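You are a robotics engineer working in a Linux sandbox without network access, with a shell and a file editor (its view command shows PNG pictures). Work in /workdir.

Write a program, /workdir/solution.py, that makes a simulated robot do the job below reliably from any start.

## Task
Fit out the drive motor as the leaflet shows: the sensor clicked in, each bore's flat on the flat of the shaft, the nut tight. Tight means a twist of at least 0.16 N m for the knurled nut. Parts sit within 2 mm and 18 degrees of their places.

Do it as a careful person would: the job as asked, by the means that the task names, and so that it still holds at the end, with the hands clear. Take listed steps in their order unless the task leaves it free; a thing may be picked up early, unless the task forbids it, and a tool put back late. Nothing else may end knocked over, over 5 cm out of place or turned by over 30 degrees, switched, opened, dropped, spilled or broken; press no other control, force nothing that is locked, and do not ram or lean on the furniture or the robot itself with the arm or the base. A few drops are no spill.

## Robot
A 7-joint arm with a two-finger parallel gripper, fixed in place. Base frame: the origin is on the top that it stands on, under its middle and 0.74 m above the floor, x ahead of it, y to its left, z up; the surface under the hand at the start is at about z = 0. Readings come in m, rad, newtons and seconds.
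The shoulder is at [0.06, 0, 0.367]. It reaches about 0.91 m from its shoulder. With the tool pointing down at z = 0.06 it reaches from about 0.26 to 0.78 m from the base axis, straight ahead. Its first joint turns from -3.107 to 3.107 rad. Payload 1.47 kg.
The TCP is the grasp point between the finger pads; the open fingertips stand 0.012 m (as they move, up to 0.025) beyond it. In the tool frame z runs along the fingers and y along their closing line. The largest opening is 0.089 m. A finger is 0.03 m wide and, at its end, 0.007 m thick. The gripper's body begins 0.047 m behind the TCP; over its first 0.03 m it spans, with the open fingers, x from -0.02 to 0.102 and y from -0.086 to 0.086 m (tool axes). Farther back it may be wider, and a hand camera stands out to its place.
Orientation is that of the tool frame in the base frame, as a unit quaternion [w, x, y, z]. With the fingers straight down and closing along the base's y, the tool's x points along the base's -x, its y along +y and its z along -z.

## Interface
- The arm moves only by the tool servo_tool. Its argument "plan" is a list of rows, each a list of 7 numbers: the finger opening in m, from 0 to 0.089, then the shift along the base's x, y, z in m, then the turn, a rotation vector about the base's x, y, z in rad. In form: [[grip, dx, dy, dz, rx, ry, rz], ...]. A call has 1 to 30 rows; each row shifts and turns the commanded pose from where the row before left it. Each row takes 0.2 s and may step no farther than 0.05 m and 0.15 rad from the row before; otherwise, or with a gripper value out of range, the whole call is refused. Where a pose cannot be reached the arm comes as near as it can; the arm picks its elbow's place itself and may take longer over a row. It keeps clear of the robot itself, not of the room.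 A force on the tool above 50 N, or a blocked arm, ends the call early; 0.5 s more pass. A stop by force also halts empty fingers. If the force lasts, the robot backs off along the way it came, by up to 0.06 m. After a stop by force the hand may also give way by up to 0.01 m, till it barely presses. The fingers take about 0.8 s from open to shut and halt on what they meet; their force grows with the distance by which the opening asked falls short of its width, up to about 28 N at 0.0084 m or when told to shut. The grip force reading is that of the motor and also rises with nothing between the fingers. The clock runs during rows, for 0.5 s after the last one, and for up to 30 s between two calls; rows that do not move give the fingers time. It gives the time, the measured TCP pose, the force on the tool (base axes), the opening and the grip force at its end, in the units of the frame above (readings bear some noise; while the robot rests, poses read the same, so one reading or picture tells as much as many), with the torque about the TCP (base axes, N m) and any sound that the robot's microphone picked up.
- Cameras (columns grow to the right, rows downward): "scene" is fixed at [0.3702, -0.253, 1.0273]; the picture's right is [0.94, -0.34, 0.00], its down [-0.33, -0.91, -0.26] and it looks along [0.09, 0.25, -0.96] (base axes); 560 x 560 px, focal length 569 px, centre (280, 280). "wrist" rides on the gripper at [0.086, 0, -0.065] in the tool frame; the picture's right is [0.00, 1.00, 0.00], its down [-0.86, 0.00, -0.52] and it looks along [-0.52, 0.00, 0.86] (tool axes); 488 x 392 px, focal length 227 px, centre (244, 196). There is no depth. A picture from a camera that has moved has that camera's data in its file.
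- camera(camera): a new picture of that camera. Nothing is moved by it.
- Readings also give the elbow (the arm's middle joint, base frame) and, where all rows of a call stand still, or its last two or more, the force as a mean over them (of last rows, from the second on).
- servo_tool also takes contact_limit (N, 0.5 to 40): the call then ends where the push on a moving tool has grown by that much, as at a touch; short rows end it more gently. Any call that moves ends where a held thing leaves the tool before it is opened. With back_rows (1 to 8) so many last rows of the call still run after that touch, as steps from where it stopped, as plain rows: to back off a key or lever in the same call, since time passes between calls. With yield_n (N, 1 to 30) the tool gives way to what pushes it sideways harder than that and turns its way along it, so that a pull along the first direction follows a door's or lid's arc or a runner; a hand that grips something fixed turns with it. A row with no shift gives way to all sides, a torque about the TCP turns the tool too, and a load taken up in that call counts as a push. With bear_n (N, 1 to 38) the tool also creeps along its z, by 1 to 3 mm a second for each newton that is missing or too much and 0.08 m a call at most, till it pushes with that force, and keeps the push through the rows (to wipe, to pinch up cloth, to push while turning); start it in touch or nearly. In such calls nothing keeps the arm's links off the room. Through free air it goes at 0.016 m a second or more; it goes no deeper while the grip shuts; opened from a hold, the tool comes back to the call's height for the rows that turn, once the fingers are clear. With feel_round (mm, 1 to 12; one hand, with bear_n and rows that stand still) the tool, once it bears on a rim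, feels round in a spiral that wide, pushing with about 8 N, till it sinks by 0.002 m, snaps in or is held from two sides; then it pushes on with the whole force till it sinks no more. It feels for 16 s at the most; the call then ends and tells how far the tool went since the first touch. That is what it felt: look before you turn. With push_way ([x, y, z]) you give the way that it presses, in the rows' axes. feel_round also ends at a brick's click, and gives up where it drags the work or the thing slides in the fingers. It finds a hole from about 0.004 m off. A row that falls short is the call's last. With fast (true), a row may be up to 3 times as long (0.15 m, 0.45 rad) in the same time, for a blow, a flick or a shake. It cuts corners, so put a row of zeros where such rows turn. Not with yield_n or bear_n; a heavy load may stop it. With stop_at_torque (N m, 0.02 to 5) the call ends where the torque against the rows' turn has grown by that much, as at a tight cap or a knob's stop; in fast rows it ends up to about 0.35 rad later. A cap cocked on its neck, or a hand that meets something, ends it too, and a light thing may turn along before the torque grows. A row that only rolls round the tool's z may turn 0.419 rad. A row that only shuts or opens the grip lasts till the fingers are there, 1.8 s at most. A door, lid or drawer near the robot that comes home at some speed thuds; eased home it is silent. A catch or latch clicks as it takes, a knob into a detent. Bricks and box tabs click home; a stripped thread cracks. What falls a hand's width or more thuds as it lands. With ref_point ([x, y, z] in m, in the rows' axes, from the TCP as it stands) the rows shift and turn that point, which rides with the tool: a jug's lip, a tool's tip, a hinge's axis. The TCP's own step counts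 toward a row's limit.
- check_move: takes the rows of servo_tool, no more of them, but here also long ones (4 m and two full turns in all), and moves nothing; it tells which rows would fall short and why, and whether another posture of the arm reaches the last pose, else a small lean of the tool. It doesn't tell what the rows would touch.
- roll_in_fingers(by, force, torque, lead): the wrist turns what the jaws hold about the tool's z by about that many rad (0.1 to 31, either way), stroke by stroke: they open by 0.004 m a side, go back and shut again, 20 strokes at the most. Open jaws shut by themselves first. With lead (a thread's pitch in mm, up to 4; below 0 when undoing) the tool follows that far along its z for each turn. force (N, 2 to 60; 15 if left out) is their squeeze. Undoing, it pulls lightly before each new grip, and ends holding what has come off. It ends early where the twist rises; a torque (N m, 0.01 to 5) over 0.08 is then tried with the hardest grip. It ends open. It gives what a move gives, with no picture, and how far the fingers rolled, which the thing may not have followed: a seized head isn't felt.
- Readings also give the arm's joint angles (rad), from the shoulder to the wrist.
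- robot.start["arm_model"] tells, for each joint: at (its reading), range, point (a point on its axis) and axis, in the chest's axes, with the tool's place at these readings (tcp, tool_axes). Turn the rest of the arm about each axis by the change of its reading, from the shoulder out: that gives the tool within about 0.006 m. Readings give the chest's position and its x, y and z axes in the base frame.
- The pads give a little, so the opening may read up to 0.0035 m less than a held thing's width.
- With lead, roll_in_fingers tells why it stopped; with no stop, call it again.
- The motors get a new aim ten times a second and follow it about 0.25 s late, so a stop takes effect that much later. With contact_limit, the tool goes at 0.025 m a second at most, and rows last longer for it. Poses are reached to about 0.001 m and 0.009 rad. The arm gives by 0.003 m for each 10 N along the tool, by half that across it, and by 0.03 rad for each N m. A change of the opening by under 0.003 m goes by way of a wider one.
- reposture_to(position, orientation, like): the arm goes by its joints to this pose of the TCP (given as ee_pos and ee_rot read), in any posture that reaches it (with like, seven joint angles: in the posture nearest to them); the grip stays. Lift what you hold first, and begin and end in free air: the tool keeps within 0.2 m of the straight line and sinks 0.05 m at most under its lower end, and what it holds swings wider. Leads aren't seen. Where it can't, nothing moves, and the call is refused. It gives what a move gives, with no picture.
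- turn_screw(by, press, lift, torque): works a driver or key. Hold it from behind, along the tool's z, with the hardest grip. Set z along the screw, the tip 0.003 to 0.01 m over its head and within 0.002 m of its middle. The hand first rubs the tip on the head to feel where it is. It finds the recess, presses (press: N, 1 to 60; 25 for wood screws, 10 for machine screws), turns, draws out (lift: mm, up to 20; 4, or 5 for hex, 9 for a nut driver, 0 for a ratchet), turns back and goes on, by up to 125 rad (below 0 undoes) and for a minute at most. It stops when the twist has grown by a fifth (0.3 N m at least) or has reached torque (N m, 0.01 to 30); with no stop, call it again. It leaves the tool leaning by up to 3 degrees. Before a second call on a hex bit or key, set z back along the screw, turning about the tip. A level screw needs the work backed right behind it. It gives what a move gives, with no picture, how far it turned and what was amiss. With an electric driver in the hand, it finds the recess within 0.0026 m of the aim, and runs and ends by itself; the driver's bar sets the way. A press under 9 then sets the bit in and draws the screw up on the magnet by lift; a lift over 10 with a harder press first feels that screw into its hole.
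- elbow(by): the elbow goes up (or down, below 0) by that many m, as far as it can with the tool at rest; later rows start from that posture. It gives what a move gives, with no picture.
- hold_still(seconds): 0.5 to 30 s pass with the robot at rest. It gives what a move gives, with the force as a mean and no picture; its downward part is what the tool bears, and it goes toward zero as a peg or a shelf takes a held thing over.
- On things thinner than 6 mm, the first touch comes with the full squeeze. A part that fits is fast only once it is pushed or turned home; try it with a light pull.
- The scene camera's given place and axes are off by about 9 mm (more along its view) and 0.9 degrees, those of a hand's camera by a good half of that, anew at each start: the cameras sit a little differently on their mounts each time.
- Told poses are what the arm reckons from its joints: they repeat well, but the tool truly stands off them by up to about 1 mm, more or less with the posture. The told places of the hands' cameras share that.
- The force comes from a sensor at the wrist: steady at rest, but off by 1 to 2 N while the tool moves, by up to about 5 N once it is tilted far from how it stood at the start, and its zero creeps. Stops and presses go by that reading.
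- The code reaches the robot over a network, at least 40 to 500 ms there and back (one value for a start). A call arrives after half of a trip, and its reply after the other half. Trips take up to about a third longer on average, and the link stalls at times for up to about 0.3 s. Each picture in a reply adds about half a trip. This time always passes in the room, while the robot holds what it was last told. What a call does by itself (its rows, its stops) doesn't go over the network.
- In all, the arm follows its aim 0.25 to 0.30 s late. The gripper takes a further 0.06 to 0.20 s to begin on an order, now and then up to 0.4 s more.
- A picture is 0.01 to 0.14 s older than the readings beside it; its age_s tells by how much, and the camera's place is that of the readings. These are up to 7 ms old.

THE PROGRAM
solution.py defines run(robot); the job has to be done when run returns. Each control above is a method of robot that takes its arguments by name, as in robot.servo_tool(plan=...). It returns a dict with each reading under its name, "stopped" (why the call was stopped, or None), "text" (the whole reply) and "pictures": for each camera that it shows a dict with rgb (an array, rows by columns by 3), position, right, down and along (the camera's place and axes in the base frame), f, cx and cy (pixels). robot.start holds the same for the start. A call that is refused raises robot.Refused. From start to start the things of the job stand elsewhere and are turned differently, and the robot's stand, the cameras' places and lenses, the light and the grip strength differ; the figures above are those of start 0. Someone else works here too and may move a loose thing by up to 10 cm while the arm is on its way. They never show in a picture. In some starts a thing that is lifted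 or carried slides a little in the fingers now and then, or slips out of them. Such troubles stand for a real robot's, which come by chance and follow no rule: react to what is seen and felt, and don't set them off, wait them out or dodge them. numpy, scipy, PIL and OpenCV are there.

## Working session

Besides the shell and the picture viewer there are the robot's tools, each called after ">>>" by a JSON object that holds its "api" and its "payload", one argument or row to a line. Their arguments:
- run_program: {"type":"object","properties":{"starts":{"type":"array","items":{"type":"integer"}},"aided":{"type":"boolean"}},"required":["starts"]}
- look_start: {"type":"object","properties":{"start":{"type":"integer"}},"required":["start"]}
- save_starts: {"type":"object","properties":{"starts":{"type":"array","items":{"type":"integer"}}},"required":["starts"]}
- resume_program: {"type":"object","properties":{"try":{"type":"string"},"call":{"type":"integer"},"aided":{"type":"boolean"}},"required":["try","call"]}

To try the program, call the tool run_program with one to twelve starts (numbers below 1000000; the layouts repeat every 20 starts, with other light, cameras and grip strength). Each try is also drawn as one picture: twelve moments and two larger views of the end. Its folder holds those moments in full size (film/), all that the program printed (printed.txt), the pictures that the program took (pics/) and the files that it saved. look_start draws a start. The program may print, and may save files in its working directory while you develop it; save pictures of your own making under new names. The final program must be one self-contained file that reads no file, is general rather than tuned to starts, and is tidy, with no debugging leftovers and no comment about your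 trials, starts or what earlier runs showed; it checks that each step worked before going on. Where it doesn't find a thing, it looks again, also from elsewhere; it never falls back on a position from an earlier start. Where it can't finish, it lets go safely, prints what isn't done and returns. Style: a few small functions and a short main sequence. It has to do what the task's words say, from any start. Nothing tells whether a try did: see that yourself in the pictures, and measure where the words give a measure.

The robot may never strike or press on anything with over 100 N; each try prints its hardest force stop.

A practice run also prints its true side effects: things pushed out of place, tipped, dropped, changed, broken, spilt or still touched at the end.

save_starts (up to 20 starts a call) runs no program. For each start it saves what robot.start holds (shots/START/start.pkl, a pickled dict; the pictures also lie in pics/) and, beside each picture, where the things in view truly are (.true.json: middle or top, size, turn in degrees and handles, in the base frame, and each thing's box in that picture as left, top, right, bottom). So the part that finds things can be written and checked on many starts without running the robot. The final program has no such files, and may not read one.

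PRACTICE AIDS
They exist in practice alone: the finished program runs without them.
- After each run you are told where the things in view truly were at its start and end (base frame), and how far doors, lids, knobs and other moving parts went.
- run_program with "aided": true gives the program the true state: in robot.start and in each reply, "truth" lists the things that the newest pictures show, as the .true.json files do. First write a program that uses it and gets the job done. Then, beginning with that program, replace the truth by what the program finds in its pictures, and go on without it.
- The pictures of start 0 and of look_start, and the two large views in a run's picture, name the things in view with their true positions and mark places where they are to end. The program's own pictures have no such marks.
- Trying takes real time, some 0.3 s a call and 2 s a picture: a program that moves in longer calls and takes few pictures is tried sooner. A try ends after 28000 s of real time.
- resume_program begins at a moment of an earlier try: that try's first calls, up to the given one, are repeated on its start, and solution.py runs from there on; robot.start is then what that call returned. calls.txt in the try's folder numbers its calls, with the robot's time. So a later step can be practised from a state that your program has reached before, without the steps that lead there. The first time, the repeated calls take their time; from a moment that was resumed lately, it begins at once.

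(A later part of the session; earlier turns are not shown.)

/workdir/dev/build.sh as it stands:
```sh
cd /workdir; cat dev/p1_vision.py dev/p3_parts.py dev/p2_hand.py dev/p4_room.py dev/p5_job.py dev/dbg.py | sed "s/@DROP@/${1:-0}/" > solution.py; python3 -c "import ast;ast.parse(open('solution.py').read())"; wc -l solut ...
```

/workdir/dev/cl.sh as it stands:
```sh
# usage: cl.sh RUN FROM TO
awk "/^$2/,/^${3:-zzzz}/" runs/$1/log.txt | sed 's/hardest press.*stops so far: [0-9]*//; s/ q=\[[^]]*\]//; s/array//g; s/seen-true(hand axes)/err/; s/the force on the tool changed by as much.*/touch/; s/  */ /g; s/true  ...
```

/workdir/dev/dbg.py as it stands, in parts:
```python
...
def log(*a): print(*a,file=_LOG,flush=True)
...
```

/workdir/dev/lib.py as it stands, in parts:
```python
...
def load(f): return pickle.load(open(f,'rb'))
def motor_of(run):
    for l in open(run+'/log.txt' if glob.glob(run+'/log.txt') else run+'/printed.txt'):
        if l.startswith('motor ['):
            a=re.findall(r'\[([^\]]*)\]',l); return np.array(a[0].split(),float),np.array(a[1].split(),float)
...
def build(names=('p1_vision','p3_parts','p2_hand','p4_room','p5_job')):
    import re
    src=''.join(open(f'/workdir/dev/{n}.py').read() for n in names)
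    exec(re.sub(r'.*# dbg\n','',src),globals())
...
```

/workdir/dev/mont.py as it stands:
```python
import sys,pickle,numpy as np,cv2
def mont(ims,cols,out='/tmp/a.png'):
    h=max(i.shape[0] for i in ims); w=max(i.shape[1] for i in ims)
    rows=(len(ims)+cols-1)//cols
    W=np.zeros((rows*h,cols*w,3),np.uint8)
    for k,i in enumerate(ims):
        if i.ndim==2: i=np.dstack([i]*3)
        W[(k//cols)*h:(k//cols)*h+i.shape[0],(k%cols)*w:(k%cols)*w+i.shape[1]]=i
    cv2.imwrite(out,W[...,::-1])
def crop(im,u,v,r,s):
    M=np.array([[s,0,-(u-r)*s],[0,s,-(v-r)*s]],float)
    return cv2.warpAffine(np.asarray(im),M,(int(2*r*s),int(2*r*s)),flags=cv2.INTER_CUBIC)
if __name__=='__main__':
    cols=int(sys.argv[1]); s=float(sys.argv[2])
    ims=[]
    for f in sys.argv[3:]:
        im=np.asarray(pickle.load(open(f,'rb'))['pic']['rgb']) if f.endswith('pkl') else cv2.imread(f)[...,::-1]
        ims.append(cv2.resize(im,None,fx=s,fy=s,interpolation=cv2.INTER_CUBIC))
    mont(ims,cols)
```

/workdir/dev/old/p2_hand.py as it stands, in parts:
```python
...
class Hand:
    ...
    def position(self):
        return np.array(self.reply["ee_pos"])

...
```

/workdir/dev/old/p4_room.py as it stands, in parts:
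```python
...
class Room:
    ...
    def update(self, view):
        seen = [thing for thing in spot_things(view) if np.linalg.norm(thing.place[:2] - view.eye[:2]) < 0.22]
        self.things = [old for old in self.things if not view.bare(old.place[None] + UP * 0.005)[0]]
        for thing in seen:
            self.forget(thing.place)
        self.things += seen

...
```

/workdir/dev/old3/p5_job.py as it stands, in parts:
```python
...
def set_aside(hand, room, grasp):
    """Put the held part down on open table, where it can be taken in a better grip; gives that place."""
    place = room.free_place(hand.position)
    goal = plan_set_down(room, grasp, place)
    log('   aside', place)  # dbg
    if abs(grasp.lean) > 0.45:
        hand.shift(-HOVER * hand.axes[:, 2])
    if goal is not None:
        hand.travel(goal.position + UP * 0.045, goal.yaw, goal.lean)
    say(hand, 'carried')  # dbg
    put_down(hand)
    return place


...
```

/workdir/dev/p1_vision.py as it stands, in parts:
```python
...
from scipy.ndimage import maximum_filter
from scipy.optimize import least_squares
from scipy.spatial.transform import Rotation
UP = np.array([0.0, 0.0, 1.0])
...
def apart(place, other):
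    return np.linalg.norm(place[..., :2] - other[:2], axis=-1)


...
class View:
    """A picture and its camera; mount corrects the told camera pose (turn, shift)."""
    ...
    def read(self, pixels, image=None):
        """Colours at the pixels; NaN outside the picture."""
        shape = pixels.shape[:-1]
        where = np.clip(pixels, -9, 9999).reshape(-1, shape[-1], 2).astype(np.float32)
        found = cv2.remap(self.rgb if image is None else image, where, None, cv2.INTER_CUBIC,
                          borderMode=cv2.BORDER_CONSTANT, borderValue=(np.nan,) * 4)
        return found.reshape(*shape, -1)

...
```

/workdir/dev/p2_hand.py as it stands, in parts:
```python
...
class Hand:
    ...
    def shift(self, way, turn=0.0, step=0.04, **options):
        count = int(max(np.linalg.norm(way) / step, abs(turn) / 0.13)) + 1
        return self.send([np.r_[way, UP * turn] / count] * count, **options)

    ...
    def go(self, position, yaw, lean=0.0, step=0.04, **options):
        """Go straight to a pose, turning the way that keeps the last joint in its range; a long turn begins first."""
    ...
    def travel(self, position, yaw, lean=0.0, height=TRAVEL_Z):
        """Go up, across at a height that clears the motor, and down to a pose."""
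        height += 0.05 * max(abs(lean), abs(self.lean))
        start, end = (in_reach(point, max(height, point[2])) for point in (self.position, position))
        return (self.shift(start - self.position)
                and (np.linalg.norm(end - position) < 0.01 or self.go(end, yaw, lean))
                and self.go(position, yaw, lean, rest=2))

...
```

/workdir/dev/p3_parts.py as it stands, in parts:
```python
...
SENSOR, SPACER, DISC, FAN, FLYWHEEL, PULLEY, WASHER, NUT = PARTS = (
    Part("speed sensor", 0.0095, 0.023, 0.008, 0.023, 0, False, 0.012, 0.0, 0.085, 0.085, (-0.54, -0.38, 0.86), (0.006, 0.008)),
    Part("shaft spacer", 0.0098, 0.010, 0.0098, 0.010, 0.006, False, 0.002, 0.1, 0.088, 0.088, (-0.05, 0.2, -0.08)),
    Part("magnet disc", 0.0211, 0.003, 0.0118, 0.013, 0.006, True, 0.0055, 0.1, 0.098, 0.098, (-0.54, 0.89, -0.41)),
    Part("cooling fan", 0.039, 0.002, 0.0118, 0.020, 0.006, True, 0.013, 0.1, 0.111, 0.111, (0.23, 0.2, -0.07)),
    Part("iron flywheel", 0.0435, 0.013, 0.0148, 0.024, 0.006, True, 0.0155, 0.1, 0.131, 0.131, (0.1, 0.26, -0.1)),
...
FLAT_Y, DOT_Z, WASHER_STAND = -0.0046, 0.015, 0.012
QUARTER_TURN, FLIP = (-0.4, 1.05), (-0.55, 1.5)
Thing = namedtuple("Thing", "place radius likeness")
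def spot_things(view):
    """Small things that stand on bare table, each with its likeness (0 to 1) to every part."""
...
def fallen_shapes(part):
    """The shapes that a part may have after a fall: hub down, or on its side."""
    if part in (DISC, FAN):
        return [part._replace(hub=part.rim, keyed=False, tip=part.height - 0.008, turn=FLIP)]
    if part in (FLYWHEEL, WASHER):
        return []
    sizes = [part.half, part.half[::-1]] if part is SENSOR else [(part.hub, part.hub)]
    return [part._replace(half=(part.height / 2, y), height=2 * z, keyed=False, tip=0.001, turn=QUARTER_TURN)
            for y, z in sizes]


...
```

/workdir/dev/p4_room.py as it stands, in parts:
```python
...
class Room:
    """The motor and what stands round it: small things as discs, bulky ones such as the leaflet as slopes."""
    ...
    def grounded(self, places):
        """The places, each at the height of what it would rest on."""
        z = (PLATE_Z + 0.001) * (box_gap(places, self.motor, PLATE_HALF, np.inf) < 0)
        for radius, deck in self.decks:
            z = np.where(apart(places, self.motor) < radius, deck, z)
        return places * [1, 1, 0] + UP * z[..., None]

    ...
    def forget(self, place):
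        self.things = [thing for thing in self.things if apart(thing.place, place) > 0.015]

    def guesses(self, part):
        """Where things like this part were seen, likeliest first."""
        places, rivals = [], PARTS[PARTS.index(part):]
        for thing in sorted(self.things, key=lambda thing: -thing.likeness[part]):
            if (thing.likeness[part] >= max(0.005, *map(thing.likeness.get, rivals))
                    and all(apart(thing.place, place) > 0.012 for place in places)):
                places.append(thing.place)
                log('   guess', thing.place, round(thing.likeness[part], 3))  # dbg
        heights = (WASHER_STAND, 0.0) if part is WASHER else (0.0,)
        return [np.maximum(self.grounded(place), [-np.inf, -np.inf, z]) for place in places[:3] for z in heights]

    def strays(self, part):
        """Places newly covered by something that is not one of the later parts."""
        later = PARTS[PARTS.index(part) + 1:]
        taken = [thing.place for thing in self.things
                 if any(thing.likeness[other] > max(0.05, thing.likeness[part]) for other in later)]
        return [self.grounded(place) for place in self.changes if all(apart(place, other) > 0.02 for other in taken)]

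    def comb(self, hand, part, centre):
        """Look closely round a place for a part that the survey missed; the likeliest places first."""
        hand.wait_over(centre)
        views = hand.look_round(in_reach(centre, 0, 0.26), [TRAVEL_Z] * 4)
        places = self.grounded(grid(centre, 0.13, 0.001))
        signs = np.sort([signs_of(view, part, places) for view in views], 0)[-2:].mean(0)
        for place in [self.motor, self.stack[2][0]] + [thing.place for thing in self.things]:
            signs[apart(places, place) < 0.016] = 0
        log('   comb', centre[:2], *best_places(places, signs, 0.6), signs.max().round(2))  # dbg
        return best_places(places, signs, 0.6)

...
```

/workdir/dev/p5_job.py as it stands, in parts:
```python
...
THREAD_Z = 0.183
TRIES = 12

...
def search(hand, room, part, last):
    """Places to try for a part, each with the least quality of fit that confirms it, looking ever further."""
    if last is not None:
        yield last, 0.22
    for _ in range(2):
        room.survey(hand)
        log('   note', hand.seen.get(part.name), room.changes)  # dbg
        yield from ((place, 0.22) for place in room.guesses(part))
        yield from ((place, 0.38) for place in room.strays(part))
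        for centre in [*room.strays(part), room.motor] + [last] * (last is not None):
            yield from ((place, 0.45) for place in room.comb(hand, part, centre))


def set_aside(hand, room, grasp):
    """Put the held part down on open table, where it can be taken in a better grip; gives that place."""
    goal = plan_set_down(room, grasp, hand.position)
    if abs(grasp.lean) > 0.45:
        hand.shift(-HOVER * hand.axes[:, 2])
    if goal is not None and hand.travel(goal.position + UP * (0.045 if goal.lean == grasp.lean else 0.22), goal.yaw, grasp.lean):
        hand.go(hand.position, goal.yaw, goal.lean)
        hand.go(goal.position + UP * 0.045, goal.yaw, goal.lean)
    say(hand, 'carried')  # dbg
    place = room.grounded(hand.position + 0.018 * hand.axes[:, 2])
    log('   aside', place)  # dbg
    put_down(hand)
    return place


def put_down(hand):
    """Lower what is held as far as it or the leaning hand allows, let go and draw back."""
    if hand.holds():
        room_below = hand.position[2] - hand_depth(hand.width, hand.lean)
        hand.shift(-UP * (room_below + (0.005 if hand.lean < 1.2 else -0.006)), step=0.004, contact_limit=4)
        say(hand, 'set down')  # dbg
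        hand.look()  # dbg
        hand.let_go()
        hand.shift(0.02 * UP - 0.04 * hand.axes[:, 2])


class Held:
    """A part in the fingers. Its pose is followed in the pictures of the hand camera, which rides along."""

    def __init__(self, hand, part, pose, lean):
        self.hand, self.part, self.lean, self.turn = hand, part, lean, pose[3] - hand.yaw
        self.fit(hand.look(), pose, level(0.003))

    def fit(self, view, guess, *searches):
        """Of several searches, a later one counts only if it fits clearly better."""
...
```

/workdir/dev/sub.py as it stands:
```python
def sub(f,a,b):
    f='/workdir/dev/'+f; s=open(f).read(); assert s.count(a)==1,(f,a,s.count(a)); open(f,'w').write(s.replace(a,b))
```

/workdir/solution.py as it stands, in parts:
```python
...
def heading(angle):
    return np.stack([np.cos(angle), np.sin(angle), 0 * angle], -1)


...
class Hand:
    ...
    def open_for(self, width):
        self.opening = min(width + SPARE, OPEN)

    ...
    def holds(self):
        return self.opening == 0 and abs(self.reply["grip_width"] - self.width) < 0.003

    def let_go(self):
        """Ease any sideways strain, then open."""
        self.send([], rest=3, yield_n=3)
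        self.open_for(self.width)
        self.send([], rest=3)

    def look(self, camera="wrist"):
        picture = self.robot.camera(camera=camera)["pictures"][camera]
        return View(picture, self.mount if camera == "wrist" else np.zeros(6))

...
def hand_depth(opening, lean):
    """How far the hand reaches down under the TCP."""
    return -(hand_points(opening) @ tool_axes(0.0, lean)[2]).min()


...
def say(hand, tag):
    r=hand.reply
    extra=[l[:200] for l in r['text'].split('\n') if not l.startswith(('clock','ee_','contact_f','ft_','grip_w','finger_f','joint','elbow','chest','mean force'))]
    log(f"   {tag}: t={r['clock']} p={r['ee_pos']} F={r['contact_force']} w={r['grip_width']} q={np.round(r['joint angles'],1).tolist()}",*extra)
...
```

View /tmp/a.png

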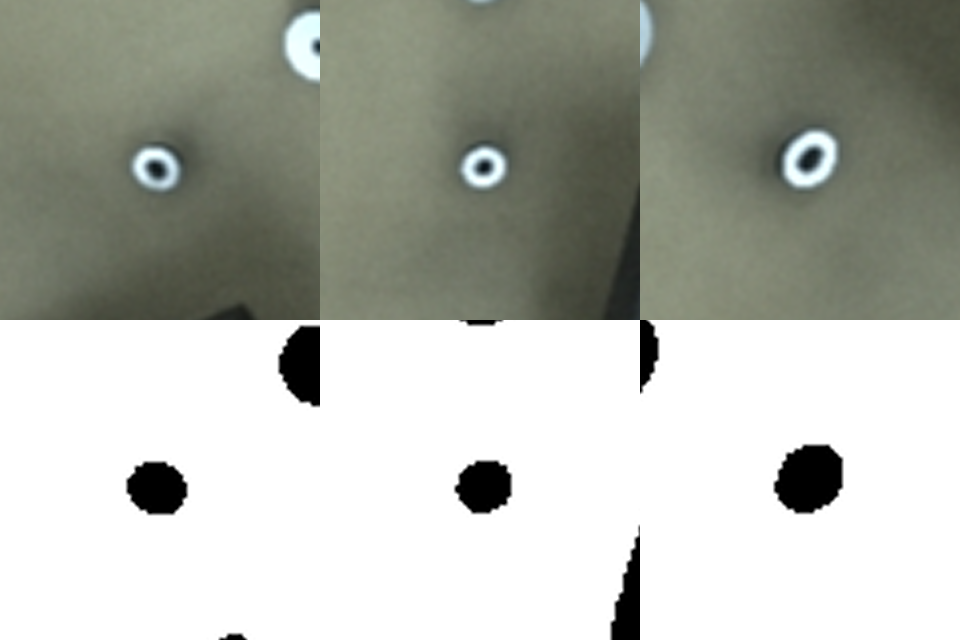

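```bash
cd /workdir; cat > /tmp/e5.py <<'EOF'
import sys; sys.path.insert(0,'/workdir/dev')
from sub import sub
s=open('/workdir/dev/p4_room.py').read()
a=s.index('    def guesses(self, part):'); b=s.index('    def comb(self')
s=s[:a]+'''    def sightings(self, part):
        """The places of all things seen, those most like a part first."""
        places = []
        for thing in sorted(self.things, key=lambda thing: -thing.likeness[part]):
            if all(apart(thing.place, place) > 0.012 for place in places):
                places.append(thing.place)
        return places

    def likeness(self, part, place):
        return max(thing.likeness[part] for thing in self.things if apart(thing.place, place) <= 0.012)

    def unclaimed(self, part, places):
        """The places that are left when each later part is given the thing that suits it."""
        parts, seen = PARTS[PARTS.index(part):], self.sightings(part)
        likeness = np.array([[self.likeness(other, place) for place in seen] for other in parts])
        pairs = zip(*linear_sum_assignment(-np.log(likeness + 0.005)))
        taken = [seen[j] for i, j in pairs if i > 0 and likeness[i, j] > 0.02]
        return [self.grounded(place) for place in places if all(apart(place, other) > 0.012 for other in taken)]

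    def guesses(self, part):
        """Where things like this part were seen, likeliest first."""
        places = self.unclaimed(part, [place for place in self.sightings(part) if self.likeness(part, place) > 0.005])
        log('   guess', *places[:3])  # dbg
        heights = (WASHER_STAND, 0.0) if part is WASHER else (0.0,)
        return [np.maximum(place, [-np.inf, -np.inf, z]) for place in places[:3] for z in heights]

'''+s[b:]
open('/workdir/dev/p4_room.py','w').write(s)
sub('p1_vision.py','import least_squares','import least_squares, linear_sum_assignment')
sub('p5_job.py','''        yield from ((place, 0.38) for place in room.strays(part))
        for centre in [*room.strays(part), room.motor] + [last] * (last is not None):''','''        strays = room.unclaimed(part, room.changes)
        yield from ((place, 0.38) for place in strays)
        for centre in [*strays, room.motor] + [last] * (last is not None):''')
EOF
python3 /tmp/e5.py; cat > /tmp/v6.py <<'EOF'
import sys; sys.path.insert(0,'/workdir/dev')
import lib; from lib import *
lib.build(); from lib import *
import os
from multiprocessing import Pool
def job(run):
    fs=sorted(glob.glob(run+'/d_*wrist_survey*'))[:6]
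    if len(fs)<6: return None
    ds=[load(f) for f in fs]; T={}
    for d in ds: T.update(d['truth'])
    return run,motor_of(run)[0],[(t.place,t.radius,[t.likeness[p] for p in PARTS]) for d in ds for t in spot_things(View(d['pic'],d['mount']))],T
if __name__=='__main__':
    runs=[r for r in sorted(glob.glob('runs/01[4-9]*_start*')+glob.glob('runs/0[23]*_start*')) if r!='runs/025_start83']
    with Pool(2) as p: R=[r for r in p.map(job,runs) if r]
    pickle.dump(R,open('/tmp/surv.pkl','wb'))
EOF
time python3 /tmp/v6.py; cat > /tmp/v7.py <<'EOF'
import sys; sys.path.insert(0,'/workdir/dev')
import lib; from lib import *
lib.build(); from lib import *
R=load('/tmp/surv.pkl'); n=0; L={p:[] for p in PARTS}; extra=0
for run,m,things,T in R:
    room=Room(m); room.things=[Thing(a,b,dict(zip(PARTS,c))) for a,b,c in things]
    for p in PARTS:
        if p.name not in T: continue
        c=np.array(T[p.name]['centre']); g=room.guesses(p); n+=1
        if not g or apart(g[0],c)>0.012: print(run,p.name,c,g[:3])
        else: L[p].append(room.likeness(p,g[0])); extra+=len(g)>(2 if p is WASHER else 1)
        room.forget(c)
print(n,extra); [print(p.name,np.percentile(L[p],[0,5,50])) for p in PARTS]
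EOF
python3 /tmp/v7.py
```

```text
456 20
speed sensor [0.432  0.5296 0.8998]
shaft spacer [0.2234 0.446  0.9237]
magnet disc [0.7296 0.7753 0.9154]
cooling fan [0.7561 0.8236 0.9284]
iron flywheel [0.6379 0.6868 0.9013]
belt pulley [0.5745 0.6068 0.8628]
thrust washer [0.8398 0.8975 0.9744]
knurled nut [0.5618 0.7229 0.8951]
real	0m15.984s
user	0m25.492s
sys	0m2.326s
```

```bash
cd /workdir; cat > /tmp/v8.py <<'EOF'
import sys; sys.path.insert(0,'/workdir/dev')
from lib import *
ims=[]
for f in sorted(glob.glob(sys.argv[1]+'/d_*put_down*')):
    d=load(f); t=d['truth'].get(d['part']); print(f[5:],d['part'],round(d['lean'],2),d['read']['ee_pos'],t and (t['centre'],t['tilt']))
    ims.append(cv2.resize(d['pic']['rgb'],None,fx=0.6,fy=0.6))
while len(ims)%5: ims.append(ims[0]*0)
cv2.imwrite('/tmp/a.png',np.vstack([np.hstack(ims[i:i+5]) for i in range(0,len(ims),5)])[...,::-1])
EOF
python3 /tmp/v8.py 'runs/030_*'; grep -h "set down" runs/030_*/log.txt | cut -c1-150
```

```text
030_start81/d_026_wrist_put_down.pkl magnet disc 1.5 [0.428, 0.1737, 0.0584] ([0.448, 0.153, 0.065], 120)
030_start81/d_041_wrist_put_down.pkl cooling fan 1.5 [0.5127, 0.0838, 0.0593] ([0.533, 0.061, 0.069], 117)
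030_start82/d_025_wrist_put_down.pkl magnet disc 0.1 [0.5834, -0.2106, 0.0316] ([0.584, -0.211, 0.007], 0)
030_start82/d_028_wrist_put_down.pkl magnet disc -0.55 [0.6104, -0.1948, 0.0351] ([0.605, -0.197, 0.007], 0)
030_start82/d_036_wrist_put_down.pkl cooling fan -0.55 [0.6423, -0.3107, 0.0416] ([0.638, -0.314, 0.01], 0)
030_start83/d_049_wrist_put_down.pkl magnet disc -0.55 [0.4001, -0.5663, 0.0345] ([0.396, -0.567, 0.007], 1)
030_start83/d_089_wrist_put_down.pkl cooling fan 1.5 [0.5354, -0.0715, 0.0587] ([0.522, -0.1, 0.071], 117)
030_start84/d_034_wrist_put_down.pkl magnet disc 1.5 [0.4004, 0.1919, 0.0588] ([0.416, 0.17, 0.066], 117)
030_start84/d_049_wrist_put_down.pkl cooling fan -0.55 [0.6561, -0.1879, 0.0412] ([0.655, -0.182, 0.01], 0)
   set down: t=154.7 p=[0.428, 0.1737, 0.0584] F=[-0.2, 0.3, 0.9] w=0.0236 q=[-1.2, -1.4, 2.3, 2.1, -0.4, 0.9, 2.5]
   set down: t=256.9 p=[0.5127, 0.0838, 0.0593] F=[-0.4, 0.1, 0.7] w=0.0239 q=[0.8, 1.0, -0.1, 2.0, -1.5, 1.4, 3.0]
   set down: t=158.0 p=[0.5834, -0.2106, 0.0316] F=[-0.3, 0.2, 0.6] w=0.0231 q=[-0.7, 0.8, 0.3, 1.9, -0.3, 0.5, -0.9] stopped in row 12: the force on 
   set down: t=202.4 p=[0.6104, -0.1948, 0.0351] F=[-0.9, 0.1, 0.8] w=0.0231 q=[-0.3, 1.3, 0.0, 0.8, -0.3, 1.5, -0.4] stopped in row 8: the force on t
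   set down: t=280.6 p=[0.6423, -0.3107, 0.0416] F=[-1.0, 0.1, 0.3] w=0.0234 q=[-0.3, 1.3, -0.1, 0.8, -0.4, 1.3, -1.0] stopped in row 7: the force on 
   set down: t=303.9 p=[0.4001, -0.5663, 0.0345] F=[0.0, 0.0, 0.1] w=0.0237 q=[-0.9, 1.4, -0.0, 0.7, -0.5, 1.3, -1.0] stopped in row 8: the force on t
   set down: t=563.1 p=[0.5354, -0.0715, 0.0587] F=[-0.2, -0.4, -0.6] w=0.0237 q=[0.3, 1.4, 0.0, 1.1, -0.9, 1.9, 2.6]
   set down: t=248.5 p=[0.4004, 0.1919, 0.0588] F=[0.3, 0.0, 0.0] w=0.0238 q=[0.7, 1.1, 0.4, 1.9, -1.3, 1.9, 3.1]
   set down: t=377.2 p=[0.6561, -0.1879, 0.0412] F=[0.6, 0.3, 0.7] w=0.0238 q=[-0.5, 1.3, 0.1, 0.8, 0.3, 1.4, 0.7] stopped in row 6: the force on the 
```

View /tmp/a.png

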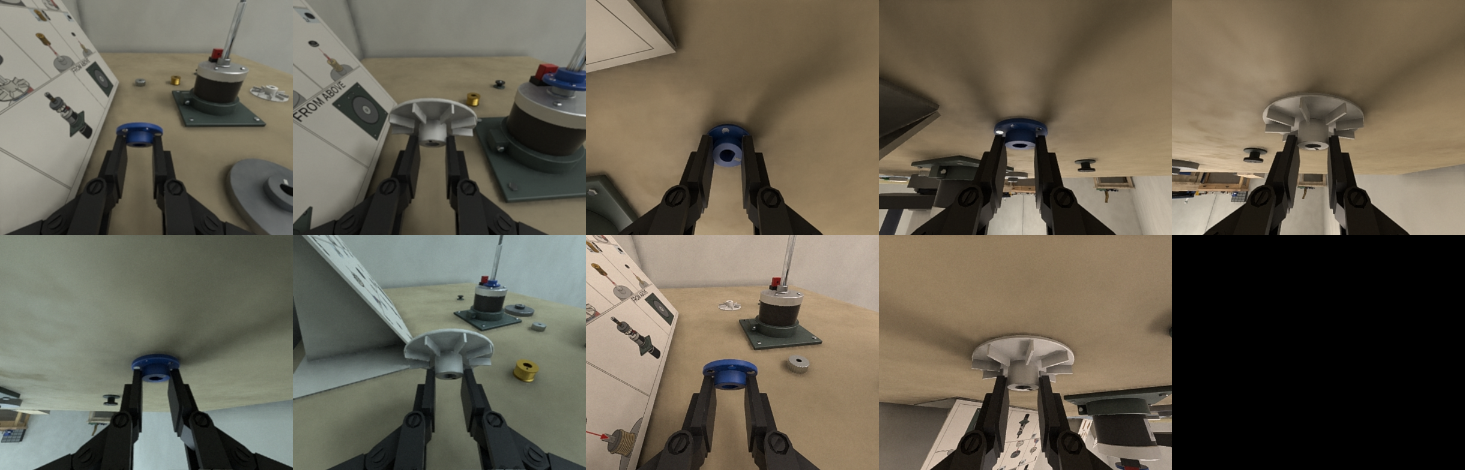

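```bash
cd /workdir; cat > /tmp/e6.py <<'EOF'
import sys; sys.path.insert(0,'/workdir/dev')
from sub import sub
sub('p2_hand.py','''        """Go up, across at a height that clears the motor, and down to a pose."""''','''        """Go up, across at a height that clears the motor, and down to a pose; a steep lean is taken on arrival."""''')
sub('p2_hand.py','''        return (self.shift(start - self.position)
''','''        return (self.shift(start - self.position)
                and (abs(lean) <= 0.3 or self.go(end, yaw))
''')
sub('p5_job.py','''    if goal is not None and hand.travel(goal.position + UP * (0.045 if goal.lean == grasp.lean else 0.22), goal.yaw, grasp.lean):
        hand.go(hand.position, goal.yaw, goal.lean)
        hand.go(goal.position + UP * 0.045, goal.yaw, goal.lean)
''','''    if goal is not None:
        hand.travel(goal.position + UP * 0.045, goal.yaw, goal.lean)
''')
sub('p3_parts.py','(-0.55, 1.5)','(-0.55, 1.4)')
EOF
python3 /tmp/e6.py; sh dev/build.sh xx-xxxxx
```

```text
1061 solution.py
```

>>> {"api": "resume_program", "payload": {
  "try": "023_start65",
  "call": 124,
  "aided": true
}}

```text
start 65: the program ran to its end; ended at 872 s after 372 calls; force stops 0; side effects: dm disc on the floor; picture: runs/031_start65/film.png
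truly, at the start (base frame, m): shaft spacer middle [0.113, 0.477, 0.005], turned -30.0 degrees; magnet disc middle [0.487, 0.128, 0.007], turned -144.0 degrees; cooling fan middle [0.495, 0.422, 0.01], turned -172.0 degrees; iron flywheel middle [0.154, 0.286, 0.012], turned 24.0 degrees; belt pulley middle [0.255, 0.423, 0.01], turned 74.0 degrees; thrust washer middle [0.64, 0.23, 0.014], turned 0.0 degrees; speed sensor middle [0.522, 0.266, 0.012], turned -102.0 degrees; knurled nut middle [0.404, 0.133, 0.007], turned 101.0 degrees; motor leaflet middle [0.377, 0.597, 0.133], turned 3.0 degrees
truly, at the end (base frame, m): shaft spacer middle [0.42, 0.28, 0.093], turned -66.0 degrees; magnet disc middle [0.41, -0.316, -0.733], turned -15.0 degrees; cooling fan middle [0.495, 0.422, 0.01], turned -172.0 degrees; iron flywheel middle [0.154, 0.286, 0.012], turned 24.0 degrees; belt pulley middle [0.255, 0.423, 0.01], turned 74.0 degrees; thrust washer middle [0.64, 0.23, 0.014], turned 0.0 degrees; speed sensor middle [0.451, 0.28, 0.097], turned 0.0 degrees; knurled nut middle [0.404, 0.133, 0.007], turned 101.0 degrees
kinds xx-xxxxx
Not fitted: speed sensor, shaft spacer, magnet disc, cooling fan, iron flywheel, belt pulley, thrust washer, knurled nut
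```

```bash
cd /workdir; r=$(ls -t runs | head -1); echo $r; sh dev/cl.sh $r "spot" | cut -c1-160 | head -50
```

```text
031_start65
spot [0.484 0.584 0. ] 0.1396556794643402
spot [0.42 0.288 0. ] 0.6336244344711304
spot2 [0.416 0.28 0. ] 0.4833701550960541
motor [ 0.4203 0.2789 0. -0.0013] [ 0.0098 0.0031 0.0017 0.0011 0.002 -0.0051] 0.7933333333333333
 guess [0.5294 0.0765 0. ]
magnet disc 0
 plan (([0.5294, 0.0765, 0.0305]), ([4.988, 0. , 0.024]), True, False, 0.0587)
 #16 err [ 2. 0.6 -0. ] yaw 79.3 q 0.61 in [ -3.2 -0.5 -81.3] 153.1 tilt 180 askew
 plan (([0.5306, 0.072 , 0.0342]), ([ 4.988, -0.55 , 0.042]), False, True, 0.0653)
 #17 err [ 1.6 0.1 -0. ] yaw 79.3 q 0.61 in [-33.6 0.3 -75.8] 153.2 tilt 180 askew
 plan (([0.53 , 0.0722, 0.0342]), ([ 4.988, -0.55 , 0.042]), False, True, 0.0654)
 gripped: t=307.0 p=[0.5303, 0.0719, 0.034] F=[-0.3, 0.5, -0.6] w=0.0407
 plan (([0.5321, 0.0985, 0.0453]), ([-1.644, 1.4 , 0.042]), False, True, 0.0172)
 carried: t=317.9 p=[0.5314, 0.0975, 0.0905] F=[-0.3, -0.2, -1.0] w=0.0407
 aside [0.5302 0.0798 0. ]
 set down: t=320.5 p=[0.5317, 0.0983, 0.0516] F=[0.0, -0.2, -1.1] w=0.0407
magnet disc 1
 plan (([0.5302, 0.0798, 0.0305]), ([-1.751, 0. , 0.024]), True, False, 0.0437)
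 #19 err [-14.7 1.7 -0. ] yaw -93.0 q 0.19 in [ 29.1 2.3 -79.6] 177.4 tilt 180 
 note ([0.527, 0.052, 0.007], 180, 25) [([0.5303, 0.0339, 0. ])]
 guess [0.528 0.0516 0. ]
 plan (([0.528 , 0.0516, 0.0305]), ([-1.374, 0. , 0.024]), True, False, 0.0739)
 #26 err [ 0.4 0.2 -0. ] yaw 84.3 q 0.62 in [ -0.9 -0.8 -80. ] 155.7 tilt 180 askew
 plan (([0.5284, 0.0463, 0.0342]), ([-1.374, -0.55 , 0.042]), False, True, 0.0423)
 #27 err [ 0.5 0.1 -0. ] yaw 84.3 q 0.67 in [-31.7 0.5 -76.5] 155.6 tilt 180 askew
 plan (([0.5283, 0.0461, 0.0342]), ([-1.374, -0.55 , 0.042]), False, True, 0.0423)
 gripped: t=383.0 p=[0.528, 0.0465, 0.0342] F=[-0.8, 0.3, -0.7] w=0.0407
 plan (([0.5334, 0.0733, 0.0453]), ([-1.696, 1.4 , 0.042]), False, True, 0.0137)
 carried: t=393.8 p=[0.5331, 0.0729, 0.09] F=[-0.5, -0.3, -1.6] w=0.0407
 aside [0.5309 0.0553 0. ]
 set down: t=396.4 p=[0.5337, 0.0723, 0.0517] F=[-0.3, -0.4, -1.2] w=0.0407
magnet disc 2
 plan (([0.5309, 0.0553, 0.0305]), ([-1.811, 0. , 0.024]), True, False, 0.0564)
 #29 err [ 0.4 1. -0. ] yaw -174.7 q 0.69 in [ 18.5 -5.9 -80.3] 174.6 tilt 180 askew
 plan (([0.5205, 0.0331, 0.0342]), ([-1.811, -0.55 , 0.042]), False, True, 0.0313)
 #30 err [ 0.8 0.7 -0. ] yaw -174.7 q 0.66 in [-32.1 -1.3 -76.1] 174.8 tilt 180 askew
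 plan (([0.5202, 0.0327, 0.0342]), ([-1.811, -0.55 , 0.042]), False, True, 0.0313)
 gripped: t=427.9 p=[0.5204, 0.0331, 0.0331] F=[-0.2, 0.2, -0.2] w=0.0416
 plan (([0.5241, 0.0582, 0.0453]), ([-1.727, 1.4 , 0.042]), False, True, 0.017)
 carried: t=438.2 p=[0.5241, 0.0578, 0.0893] F=[-0.3, -0.3, -1.2] w=0.0416
 aside [0.5214 0.0403 0. ]
 set down: t=440.9 p=[0.5243, 0.0586, 0.0522] F=[-0.3, -0.4, -1.2] w=0.0416
magnet disc 3
 plan (([0.5214, 0.0403, 0.0305]), ([-1.838, 0. , 0.024]), True, False, 0.0585)
 #32 err [-35.7 0.7 -0. ] yaw 162.0 q 0.1 in [ 48. 7.6 -80.1] 168.3 tilt 180 
 note ([0.516, -0.008, 0.007], 180, 38) [([ 0.5203, -0.0161, 0. ])]
 guess [ 0.5158 -0.0089 0. ]
 plan (([ 0.5158, -0.0089, 0.0305]), ([-1.498, 0. , 0.024]), True, False, 0.0369)
 #39 err [ 1. 0.2 -0. ] yaw 91.2 q 0.72 in [ -0.8 -0.5 -81.2] 149.0 tilt 180 askew
 plan (([ 0.5205, -0.0126, 0.0342]), ([-0.713, -0.55 , 0.042]), False, True, 0.0166)
```

```bash
cd /workdir; python3 /tmp/v8.py 'runs/031_*'; python3 dev/events.py runs/031_* | cut -c1-600; python3 - <<'EOF'
import pickle,glob
d=pickle.load(open(sorted(glob.glob('/workdir/runs/031_start65/d_*put_down*'))[0],'rb')); print(d['truth']['magnet disc'])
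EOF
```

```text
031_start65/d_018_wrist_put_down.pkl magnet disc 1.4 [0.5317, 0.0983, 0.0516] ([0.53, 0.07, 0.055], 68)
031_start65/d_028_wrist_put_down.pkl magnet disc 1.4 [0.5337, 0.0723, 0.0517] ([0.53, 0.045, 0.056], 68)
031_start65/d_031_wrist_put_down.pkl magnet disc 1.4 [0.5243, 0.0586, 0.0522] ([0.52, 0.032, 0.056], 68)
031_start65/d_041_wrist_put_down.pkl magnet disc 1.4 [0.5209, 0.0127, 0.0516] ([0.52, -0.016, 0.055], 68)
031_start65/d_051_wrist_put_down.pkl magnet disc 1.4 [0.4814, 0.0016, 0.0509] ([0.474, -0.024, 0.057], 69)
031_start65/d_061_wrist_put_down.pkl magnet disc 1.4 [0.4671, 0.0028, 0.0512] ([0.46, -0.024, 0.058], 68)
031_start65 disc0 askew180 aside | disc1 q0.19 ([0.527, 0.052, 0.007], 180, 25) [array([0.5303, 0.0339, 0.    ])] askew180 aside | disc2 askew180 aside | disc3 q0.1 ([0.516, -0.008, 0.007], 180, 38) [array([ 0.5203, -0.0161,  0.    ])] askew180 aside | disc4 q0.07 ([0.474, -0.06, 0.007], 180, 48) [array([ 0.4753, -0.0711,  0.    ])] askew180 aside | disc5 q0.14 ([0.459, -0.053, 0.007], 180, 58) [array([ 0.4603, -0.0611,  0.    ])] askew180 aside | disc6 q0.08 ([0.443, -0.06, 0.007], 180, 68) [array([ 0.4453, -0.0711,  0.    ])] askew180 LEFT[ 0.45 -0.03  0.34]row 19 | disc7 q0.06 ([0.41, -0.31
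{'name': 'magnet disc', 'centre': [0.53, 0.07, 0.055], 'size': [0.042, 0.042, 0.013], 'yaw': -41.0, 'tilt': 68, 'foot_top_z': [0.027, 0.083]}
```

View /tmp/a.png

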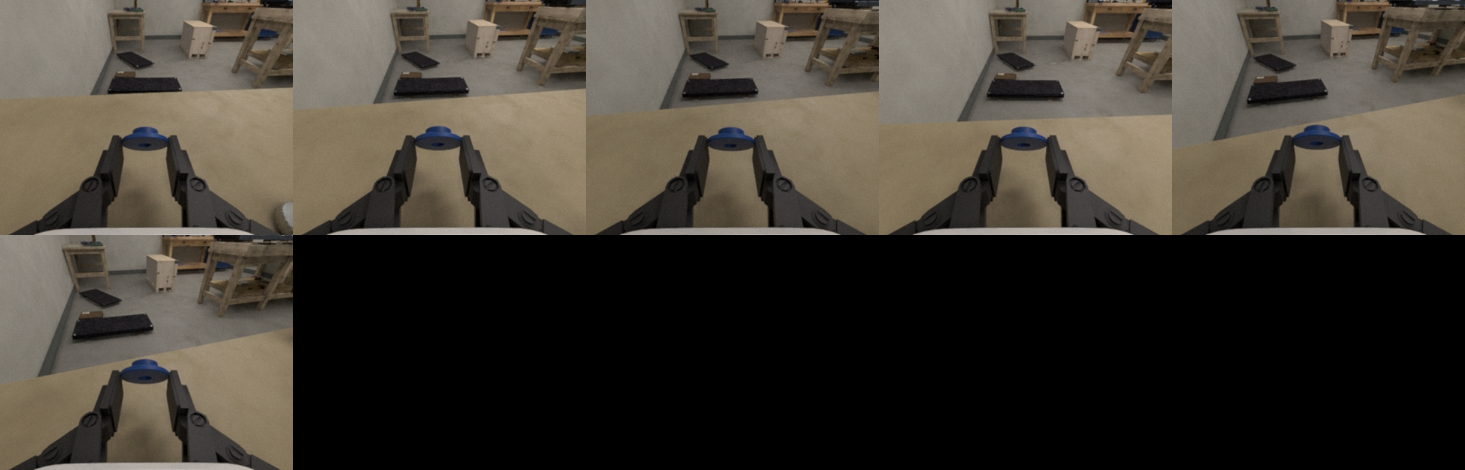

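```bash
cd /workdir; cat > /tmp/e7.py <<'EOF'
import sys; sys.path.insert(0,'/workdir/dev')
from sub import sub
sub('p3_parts.py','(-0.55, 1.4)','(-0.55, 1.1)')
sub('p3_parts.py','tip=part.height - 0.008, turn=FLIP','tip=part.height - 0.011, turn=FLIP')
sub('p5_job.py','''    put_down(hand)
    return place
''','''    put_down(hand, grasp.turn_to == FLIP[1])
    return place
''')
s=open('/workdir/dev/p5_job.py').read()
a=s.index('def put_down'); b=s.index('class Held')
s=s[:a]+'''def put_down(hand, on_edge=False):
    """Lower what is held till it rests, let go and draw back; a part on its edge is drawn over as the fingers open."""
    if hand.holds():
        hand.shift(UP * (hand_depth(hand.width, hand.lean) - hand.position[2] - 0.005), step=0.004, contact_limit=4)
        say(hand, 'set down')  # dbg
        hand.look()  # dbg
        if on_edge:
            hand.open_for(hand.width)
            hand.shift(-0.06 * heading(hand.yaw), step=0.016)
        else:
            hand.let_go()
        hand.look()  # dbg
        hand.shift(0.02 * UP - 0.04 * hand.axes[:, 2])


'''+s[b:]
open('/workdir/dev/p5_job.py','w').write(s)
EOF
python3 /tmp/e7.py; sh dev/build.sh xx-xxxxx; sed -i 's/^TRIES = 12/TRIES = 3/' solution.py
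```

```text
1065 solution.py
```

>>> {"api": "resume_program", "payload": {
  "try": "023_start65",
  "call": 124,
  "aided": true
}}

```text
start 65: the program ran to its end; ended at 386 s after 92 calls; force stops 0; side effects: none; picture: runs/032_start65/film.png
truly, at the start (base frame, m): shaft spacer middle [0.113, 0.477, 0.005], turned -30.0 degrees; magnet disc middle [0.487, 0.128, 0.007], turned -144.0 degrees; cooling fan middle [0.495, 0.422, 0.01], turned -172.0 degrees; iron flywheel middle [0.154, 0.286, 0.012], turned 24.0 degrees; belt pulley middle [0.255, 0.423, 0.01], turned 74.0 degrees; thrust washer middle [0.64, 0.23, 0.014], turned 0.0 degrees; speed sensor middle [0.522, 0.266, 0.012], turned -102.0 degrees; knurled nut middle [0.404, 0.133, 0.007], turned 101.0 degrees; motor leaflet middle [0.377, 0.597, 0.133], turned 3.0 degrees
truly, at the end (base frame, m): magnet disc middle [0.42, 0.28, 0.105], turned 3.0 degrees; cooling fan middle [0.495, 0.422, 0.01], turned -172.0 degrees; iron flywheel middle [0.154, 0.286, 0.012], turned 24.0 degrees; belt pulley middle [0.255, 0.423, 0.01], turned 74.0 degrees; thrust washer middle [0.64, 0.23, 0.014], turned 0.0 degrees; speed sensor middle [0.451, 0.28, 0.097], turned 0.0 degrees; knurled nut middle [0.404, 0.133, 0.007], turned 101.0 degrees; motor leaflet middle [0.377, 0.597, 0.133], turned 3.0 degrees
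kinds xx-xxxxx
Not fitted: speed sensor, shaft spacer, cooling fan, iron flywheel, belt pulley, thrust washer, knurled nut
```

```bash
cd /workdir; r=$(ls -t runs | head -1); echo $r; sh dev/cl.sh $r "magnet disc 0" | grep -v "plan\|guess" | cut -c1-160 | head -30;  python3 /tmp/v8.py runs/$r
```

```text
032_start65
magnet disc 0
 #16 err [ 2. 0.2 -0. ] yaw 79.6 q 0.67 in [ -0.9 0.5 -81.5] 153.2 tilt 180 askew
 #17 err [ 1.7 1. -0. ] yaw 79.6 q 0.64 in [-34.6 -0.1 -73.8] 153.0 tilt 180 askew
 gripped: t=306.3 p=[0.5317, 0.0703, 0.0314] F=[-0.1, 0.3, -0.4] w=0.0407
 carried: t=316.1 p=[0.5298, 0.0899, 0.1433] F=[-1.9, -1.5, -4.1] w=0.0 heard: thud stopped in row 7: the held thing left the tool; the commanded pose is now th
 aside [0.5283 0.0739 0. ]
magnet disc 1
 #18 err [-82.9 28.3 0. ] yaw -15.0 q 0.07 in [ 66.4 -55.2 -80.8] -60.0 tilt 0 
 note ([0.466, 0.015, 0.007], 0, 24) [([0.4655, 0.0139, 0. ])]
 #25 err [ 1. -0. 0.] yaw -1.0 q 0.74 in [ 2.4 2.3 -80. ] -74.7 tilt 0 
 gripped: t=366.5 p=[0.4661, 0.0141, 0.0305] F=[-0.4, 0.0, -0.8] w=0.0235
 #26 err [1.5 0.4 0. ] yaw -1.0 q 0.55 in [ -1.9 0.2 -30.5] -74.7 tilt 0 
 carried: t=374.2 p=[0.4215, 0.2792, 0.2461] F=[-0.1, 0.0, -0.9] w=0.0235
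 #27 err [-1.2 -0.9 -0.2] yaw -1.7 q -1 in [ -1.3 0.2 -30.1] -74.0 tilt 0 
 #27 err [-1.2 -0.9 -0.3] yaw -1.7 q 0.66 in [ -1.3 0.2 -30.1] -74.0 tilt 0 
 off goal [ 1.0733 -2.3294 0.7264] -0.2713130505807015
 down 0.1284: t=380.8 p=[0.4203, 0.2814, 0.1485] F=[-0.4, 0.3, -1.0] w=0.0235
 released: t=383.6 p=[0.4202, 0.2815, 0.1487] F=[-0.6, -0.1, -0.7] w=0.038
 #29 err [-1.4 -0.4 -1.4] yaw -3.4 q 0.59 in [ -1. 0. -137.4] -72.3 tilt 0 Traceback (most recent call last):
  File "/tmp/v8.py", line 8, in <module>
    cv2.imwrite('/tmp/a.png',np.vstack([np.hstack(ims[i:i+5]) for i in range(0,len(ims),5)])[...,::-1])
                             ~~~~~~~~~^^^^^^^^^^^^^^^^^^^^^^^^^^^^^^^^^^^^^^^^^^^^^^^^^^^^^^
    return _nx.concatenate(arrs, 0, dtype=dtype, casting=casting)
           ~~~~~~~~~~~~~~~^^^^^^^^^^^^^^^^^^^^^^^^^^^^^^^^^^^^^^^
ValueError: need at least one array to concatenate
```

```bash
cd /workdir; sh dev/build.sh x-ttxxxx; sed -i 's/^TRIES = 12/TRIES = 5/' solution.py
```

```text
1065 solution.py
```

>>> {"api": "run_program", "payload": {
  "starts": [85,86,87],
  "aided": true
}}

```text
start 85: the program ran to its end; ended at 389 s after 234 calls; force stops 0; side effects: none; picture: runs/033_start85/film.png
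truly, at the start (base frame, m): shaft spacer middle [0.113, 0.477, 0.005], turned -30.0 degrees; magnet disc middle [0.487, 0.128, 0.007], turned -144.0 degrees; cooling fan middle [0.495, 0.422, 0.01], turned -172.0 degrees; iron flywheel middle [0.154, 0.286, 0.012], turned 24.0 degrees; belt pulley middle [0.255, 0.423, 0.01], turned 74.0 degrees; thrust washer middle [0.64, 0.23, 0.014], turned 0.0 degrees; speed sensor middle [0.522, 0.266, 0.012], turned -102.0 degrees; knurled nut middle [0.404, 0.133, 0.007], turned 101.0 degrees
truly, at the end (base frame, m): cooling fan middle [0.42, 0.28, 0.121], turned -1.0 degrees; iron flywheel middle [0.154, 0.286, 0.012], turned 24.0 degrees; thrust washer middle [0.64, 0.23, 0.014], turned 0.0 degrees; speed sensor middle [0.522, 0.266, 0.012], turned -102.0 degrees; knurled nut middle [0.404, 0.133, 0.007], turned 101.0 degrees; motor leaflet middle [0.377, 0.597, 0.133], turned 3.0 degrees
truly, parts that move: service kit box inner wall turns from 90 (shut) to 0 (open) degrees: -0 at the start, -0 to -0 on the way, -0 at the end; service kit box right front ear turns from 90 (shut) to 0 (open) degrees: -0 at the start, -0 to -0 on the way, -0 at the end; service kit box wall top turns from 90 (shut) to 0 (open) degrees: -0 at the start, -0 to -0 on the way, -0 at the end
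kinds x-ttxxxx
Not fitted: speed sensor, iron flywheel, belt pulley, thrust washer, knurled nut

start 86: the program ran to its end; ended at 859 s after 424 calls; force stops 0; side effects: none; picture: runs/033_start86/film.png
truly, at the start (base frame, m): shaft spacer middle [0.427, 0.08, 0.005], turned -110.0 degrees; magnet disc middle [0.522, -0.363, 0.007], turned -147.0 degrees; cooling fan middle [0.628, -0.209, 0.01], turned -3.0 degrees; iron flywheel middle [0.304, -0.239, 0.012], turned -7.0 degrees; belt pulley middle [0.244, 0.147, 0.01], turned -56.0 degrees; thrust washer middle [0.58, -0.325, 0.014], turned -45.0 degrees; speed sensor middle [0.479, -0.273, 0.012], turned -13.0 degrees; knurled nut middle [0.471, 0.057, 0.007], turned 39.0 degrees
truly, at the end (base frame, m): magnet disc middle [0.352, -0.022, 0.007], turned 153.0 degrees; cooling fan middle [0.46, -0.134, 0.108], turned -48.0 degrees; iron flywheel middle [0.304, -0.239, 0.012], turned -7.0 degrees; belt pulley middle [0.244, 0.147, 0.01], turned -56.0 degrees; thrust washer middle [0.58, -0.325, 0.014], turned -45.0 degrees; speed sensor middle [0.479, -0.273, 0.012], turned -13.0 degrees; knurled nut middle [0.471, 0.057, 0.007], turned 39.0 degrees; motor leaflet middle [0.586, 0.146, 0.133], turned -42.0 degrees
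kinds x-ttxxxx
Not fitted: speed sensor, magnet disc, cooling fan, iron flywheel, belt pulley, thrust washer, knurled nut

start 87: the program ran to its end; ended at 735 s after 408 calls; force stops 0; side effects: dm disc on the floor; picture: runs/033_start87/film.png
truly, at the start (base frame, m): shaft spacer middle [0.27, 0.331, 0.005], turned -105.0 degrees; magnet disc middle [0.618, 0.291, 0.007], turned -99.0 degrees; cooling fan middle [0.406, 0.469, 0.01], turned 175.0 degrees; iron flywheel middle [0.291, 0.065, 0.012], turned 77.0 degrees; belt pulley middle [0.442, 0.179, 0.01], turned 103.0 degrees; thrust washer middle [0.573, 0.403, 0.014], turned 45.0 degrees; speed sensor middle [0.342, 0.402, 0.012], turned 48.0 degrees; knurled nut middle [0.21, 0.231, 0.007], turned 25.0 degrees; motor leaflet middle [0.154, 0.505, 0.133], turned 46.0 degrees
truly, at the end (base frame, m): cooling fan middle [0.382, 0.283, 0.108], turned 44.0 degrees; iron flywheel middle [0.291, 0.065, 0.012], turned 77.0 degrees; thrust washer middle [0.573, 0.403, 0.014], turned 45.0 degrees; speed sensor middle [0.342, 0.402, 0.012], turned 48.0 degrees; knurled nut middle [0.21, 0.231, 0.007], turned 25.0 degrees
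truly, parts that move: service kit box left front ear turns from 90 (shut) to 0 (open) degrees: -0 at the start, -0 to -0 on the way, -0 at the end; service kit box inner wall turns from 90 (shut) to 0 (open) degrees: -0 at the start, -0 to -0 on the way, -0 at the end; service kit box wall top turns from 90 (shut) to 0 (open) degrees: -0 at the start, -0 to -0 on the way, -0 at the end
kinds x-ttxxxx
Not fitted: speed sensor, magnet disc, cooling fan, iron flywheel, belt pulley, thrust washer, knurled nut
```

```bash
cd /workdir; r=$(ls -t runs | head -1 | cut -c1-3); python3 dev/events.py runs/${r}_* | sed 's/\[array[^|]*\])\]//g' | cut -c1-600;  python3 /tmp/v8.py "runs/${r}_*"
```

```text
033_start85 spacer0 | disc0 askew0 aside | disc1 askew180 NO GRIP@0.031 ([0.045, 0.375, 0.007], 180, 31)  askew180 LEFT[0.05 0.41 0.07]row 9 | disc2 q0.04 ([-0.023, 0.395, 0.007], 180, 40)  askew180 aside | disc3 | fan0 askew0 LEFT[0.08 0.45 0.07]row 9 | fan1
033_start86 spacer0 | disc0 askew0 aside | disc1 askew180 aside | disc2 q0.09 ([0.354, -0.003, 0.007], 180, 33)  askew180 aside | disc3 q0.14 ([0.354, -0.014, 0.007], 180, 44)  askew180 aside | disc4 q0.12 ([0.348, -0.012, 0.007], 180, 55)  askew180 aside | fan0 askew0 LEFT[ 0.6  -0.23  0.09]row 1 | fan1 q0.07 ([0.561, -0.188, 0.01], 0, 68)  q0.27 | fan2 q0.21 ([0.46, -0.134, 0.108], 0, 84)  askew0 q0.2 comb comb comb NOPLAN
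033_start87 spacer0 | disc0 askew0 LEFT[0.59 0.25 0.07]row 9 | disc1 q0.19 ([0.58, 0.283, 0.007], 180, 27)  askew180 aside | disc2 q0.14 ([0.243, -0.228, 0.007], 180, 38)  askew180 LEFT[ 0.27 -0.22  0.32]row 13 | disc3 q0.01 ([0.266, -0.292, -0.733], 0, 47) [] comb NOPLAN NOPLAN comb ([0.266, -0.292, -0.733], 0, 61) [] comb askew0 NOPLAN comb | fan0 askew0 LEFT[0.59 0.25 0.33]row 10 | fan1 q0.08 ([0.639, 0.179, 0.01], 0, 79)  q0.25 | fan2 q0.02 ([0.382, 0.283, 0.108], 0, 94) [] comb askew0 NO GRIP@0.039 comb ([0.382, 0.283, 0.108], 0, 111) [] comb askew0 NO GRIP@0.038 comb
033_start85/d_021_wrist_put_down.pkl magnet disc 1.1 [0.0837, 0.4486, 0.025] ([0.112, 0.446, 0.022], 94)
033_start85/d_022_wrist_put_down.pkl magnet disc 1.1 [0.0245, 0.4555, 0.0249] ([0.085, 0.448, 0.007], 180)
033_start85/d_043_wrist_put_down.pkl magnet disc 1.1 [0.0075, 0.3995, 0.0273] ([-0.016, 0.395, 0.021], 85)
033_start85/d_044_wrist_put_down.pkl magnet disc 1.1 [0.0662, 0.4119, 0.0269] ([0.004, 0.4, 0.007], 0)
033_start86/d_021_wrist_put_down.pkl magnet disc 1.1 [0.3523, 0.0363, 0.0252] ([0.353, 0.008, 0.022], 95)
033_start86/d_022_wrist_put_down.pkl magnet disc 1.1 [0.3508, 0.0977, 0.025] ([0.373, 0.03, 0.007], 180)
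033_start86/d_025_wrist_put_down.pkl magnet disc 1.1 [0.3473, 0.0511, 0.0265] ([0.349, 0.027, 0.021], 87)
033_start86/d_026_wrist_put_down.pkl magnet disc 1.1 [0.343, 0.1115, 0.0265] ([0.354, -0.003, 0.007], 180)
033_start86/d_036_wrist_put_down.pkl magnet disc 1.1 [0.3542, 0.0373, 0.026] ([0.355, 0.013, 0.021], 85)
033_start86/d_037_wrist_put_down.pkl magnet disc 1.1 [0.3519, 0.0972, 0.0262] ([0.354, -0.014, 0.007], 180)
033_start86/d_047_wrist_put_down.pkl magnet disc 1.1 [0.3521, 0.037, 0.0274] ([0.353, 0.011, 0.021], 86)
033_start86/d_048_wrist_put_down.pkl magnet disc 1.1 [0.351, 0.0978, 0.0274] ([0.348, -0.012, 0.007], 180)
033_start86/d_058_wrist_put_down.pkl magnet disc 1.1 [0.3527, 0.0368, 0.0273] ([0.353, 0.011, 0.021], 85)
033_start86/d_059_wrist_put_down.pkl magnet disc 1.1 [0.352, 0.0968, 0.0272] ([0.352, -0.022, 0.007], 180)
033_start87/d_030_wrist_put_down.pkl magnet disc 1.1 [0.2821, -0.1919, 0.0262] ([0.262, -0.209, 0.021], 86)
033_start87/d_031_wrist_put_down.pkl magnet disc 1.1 [0.326, -0.1506, 0.0262] ([0.243, -0.228, 0.007], 180)
```

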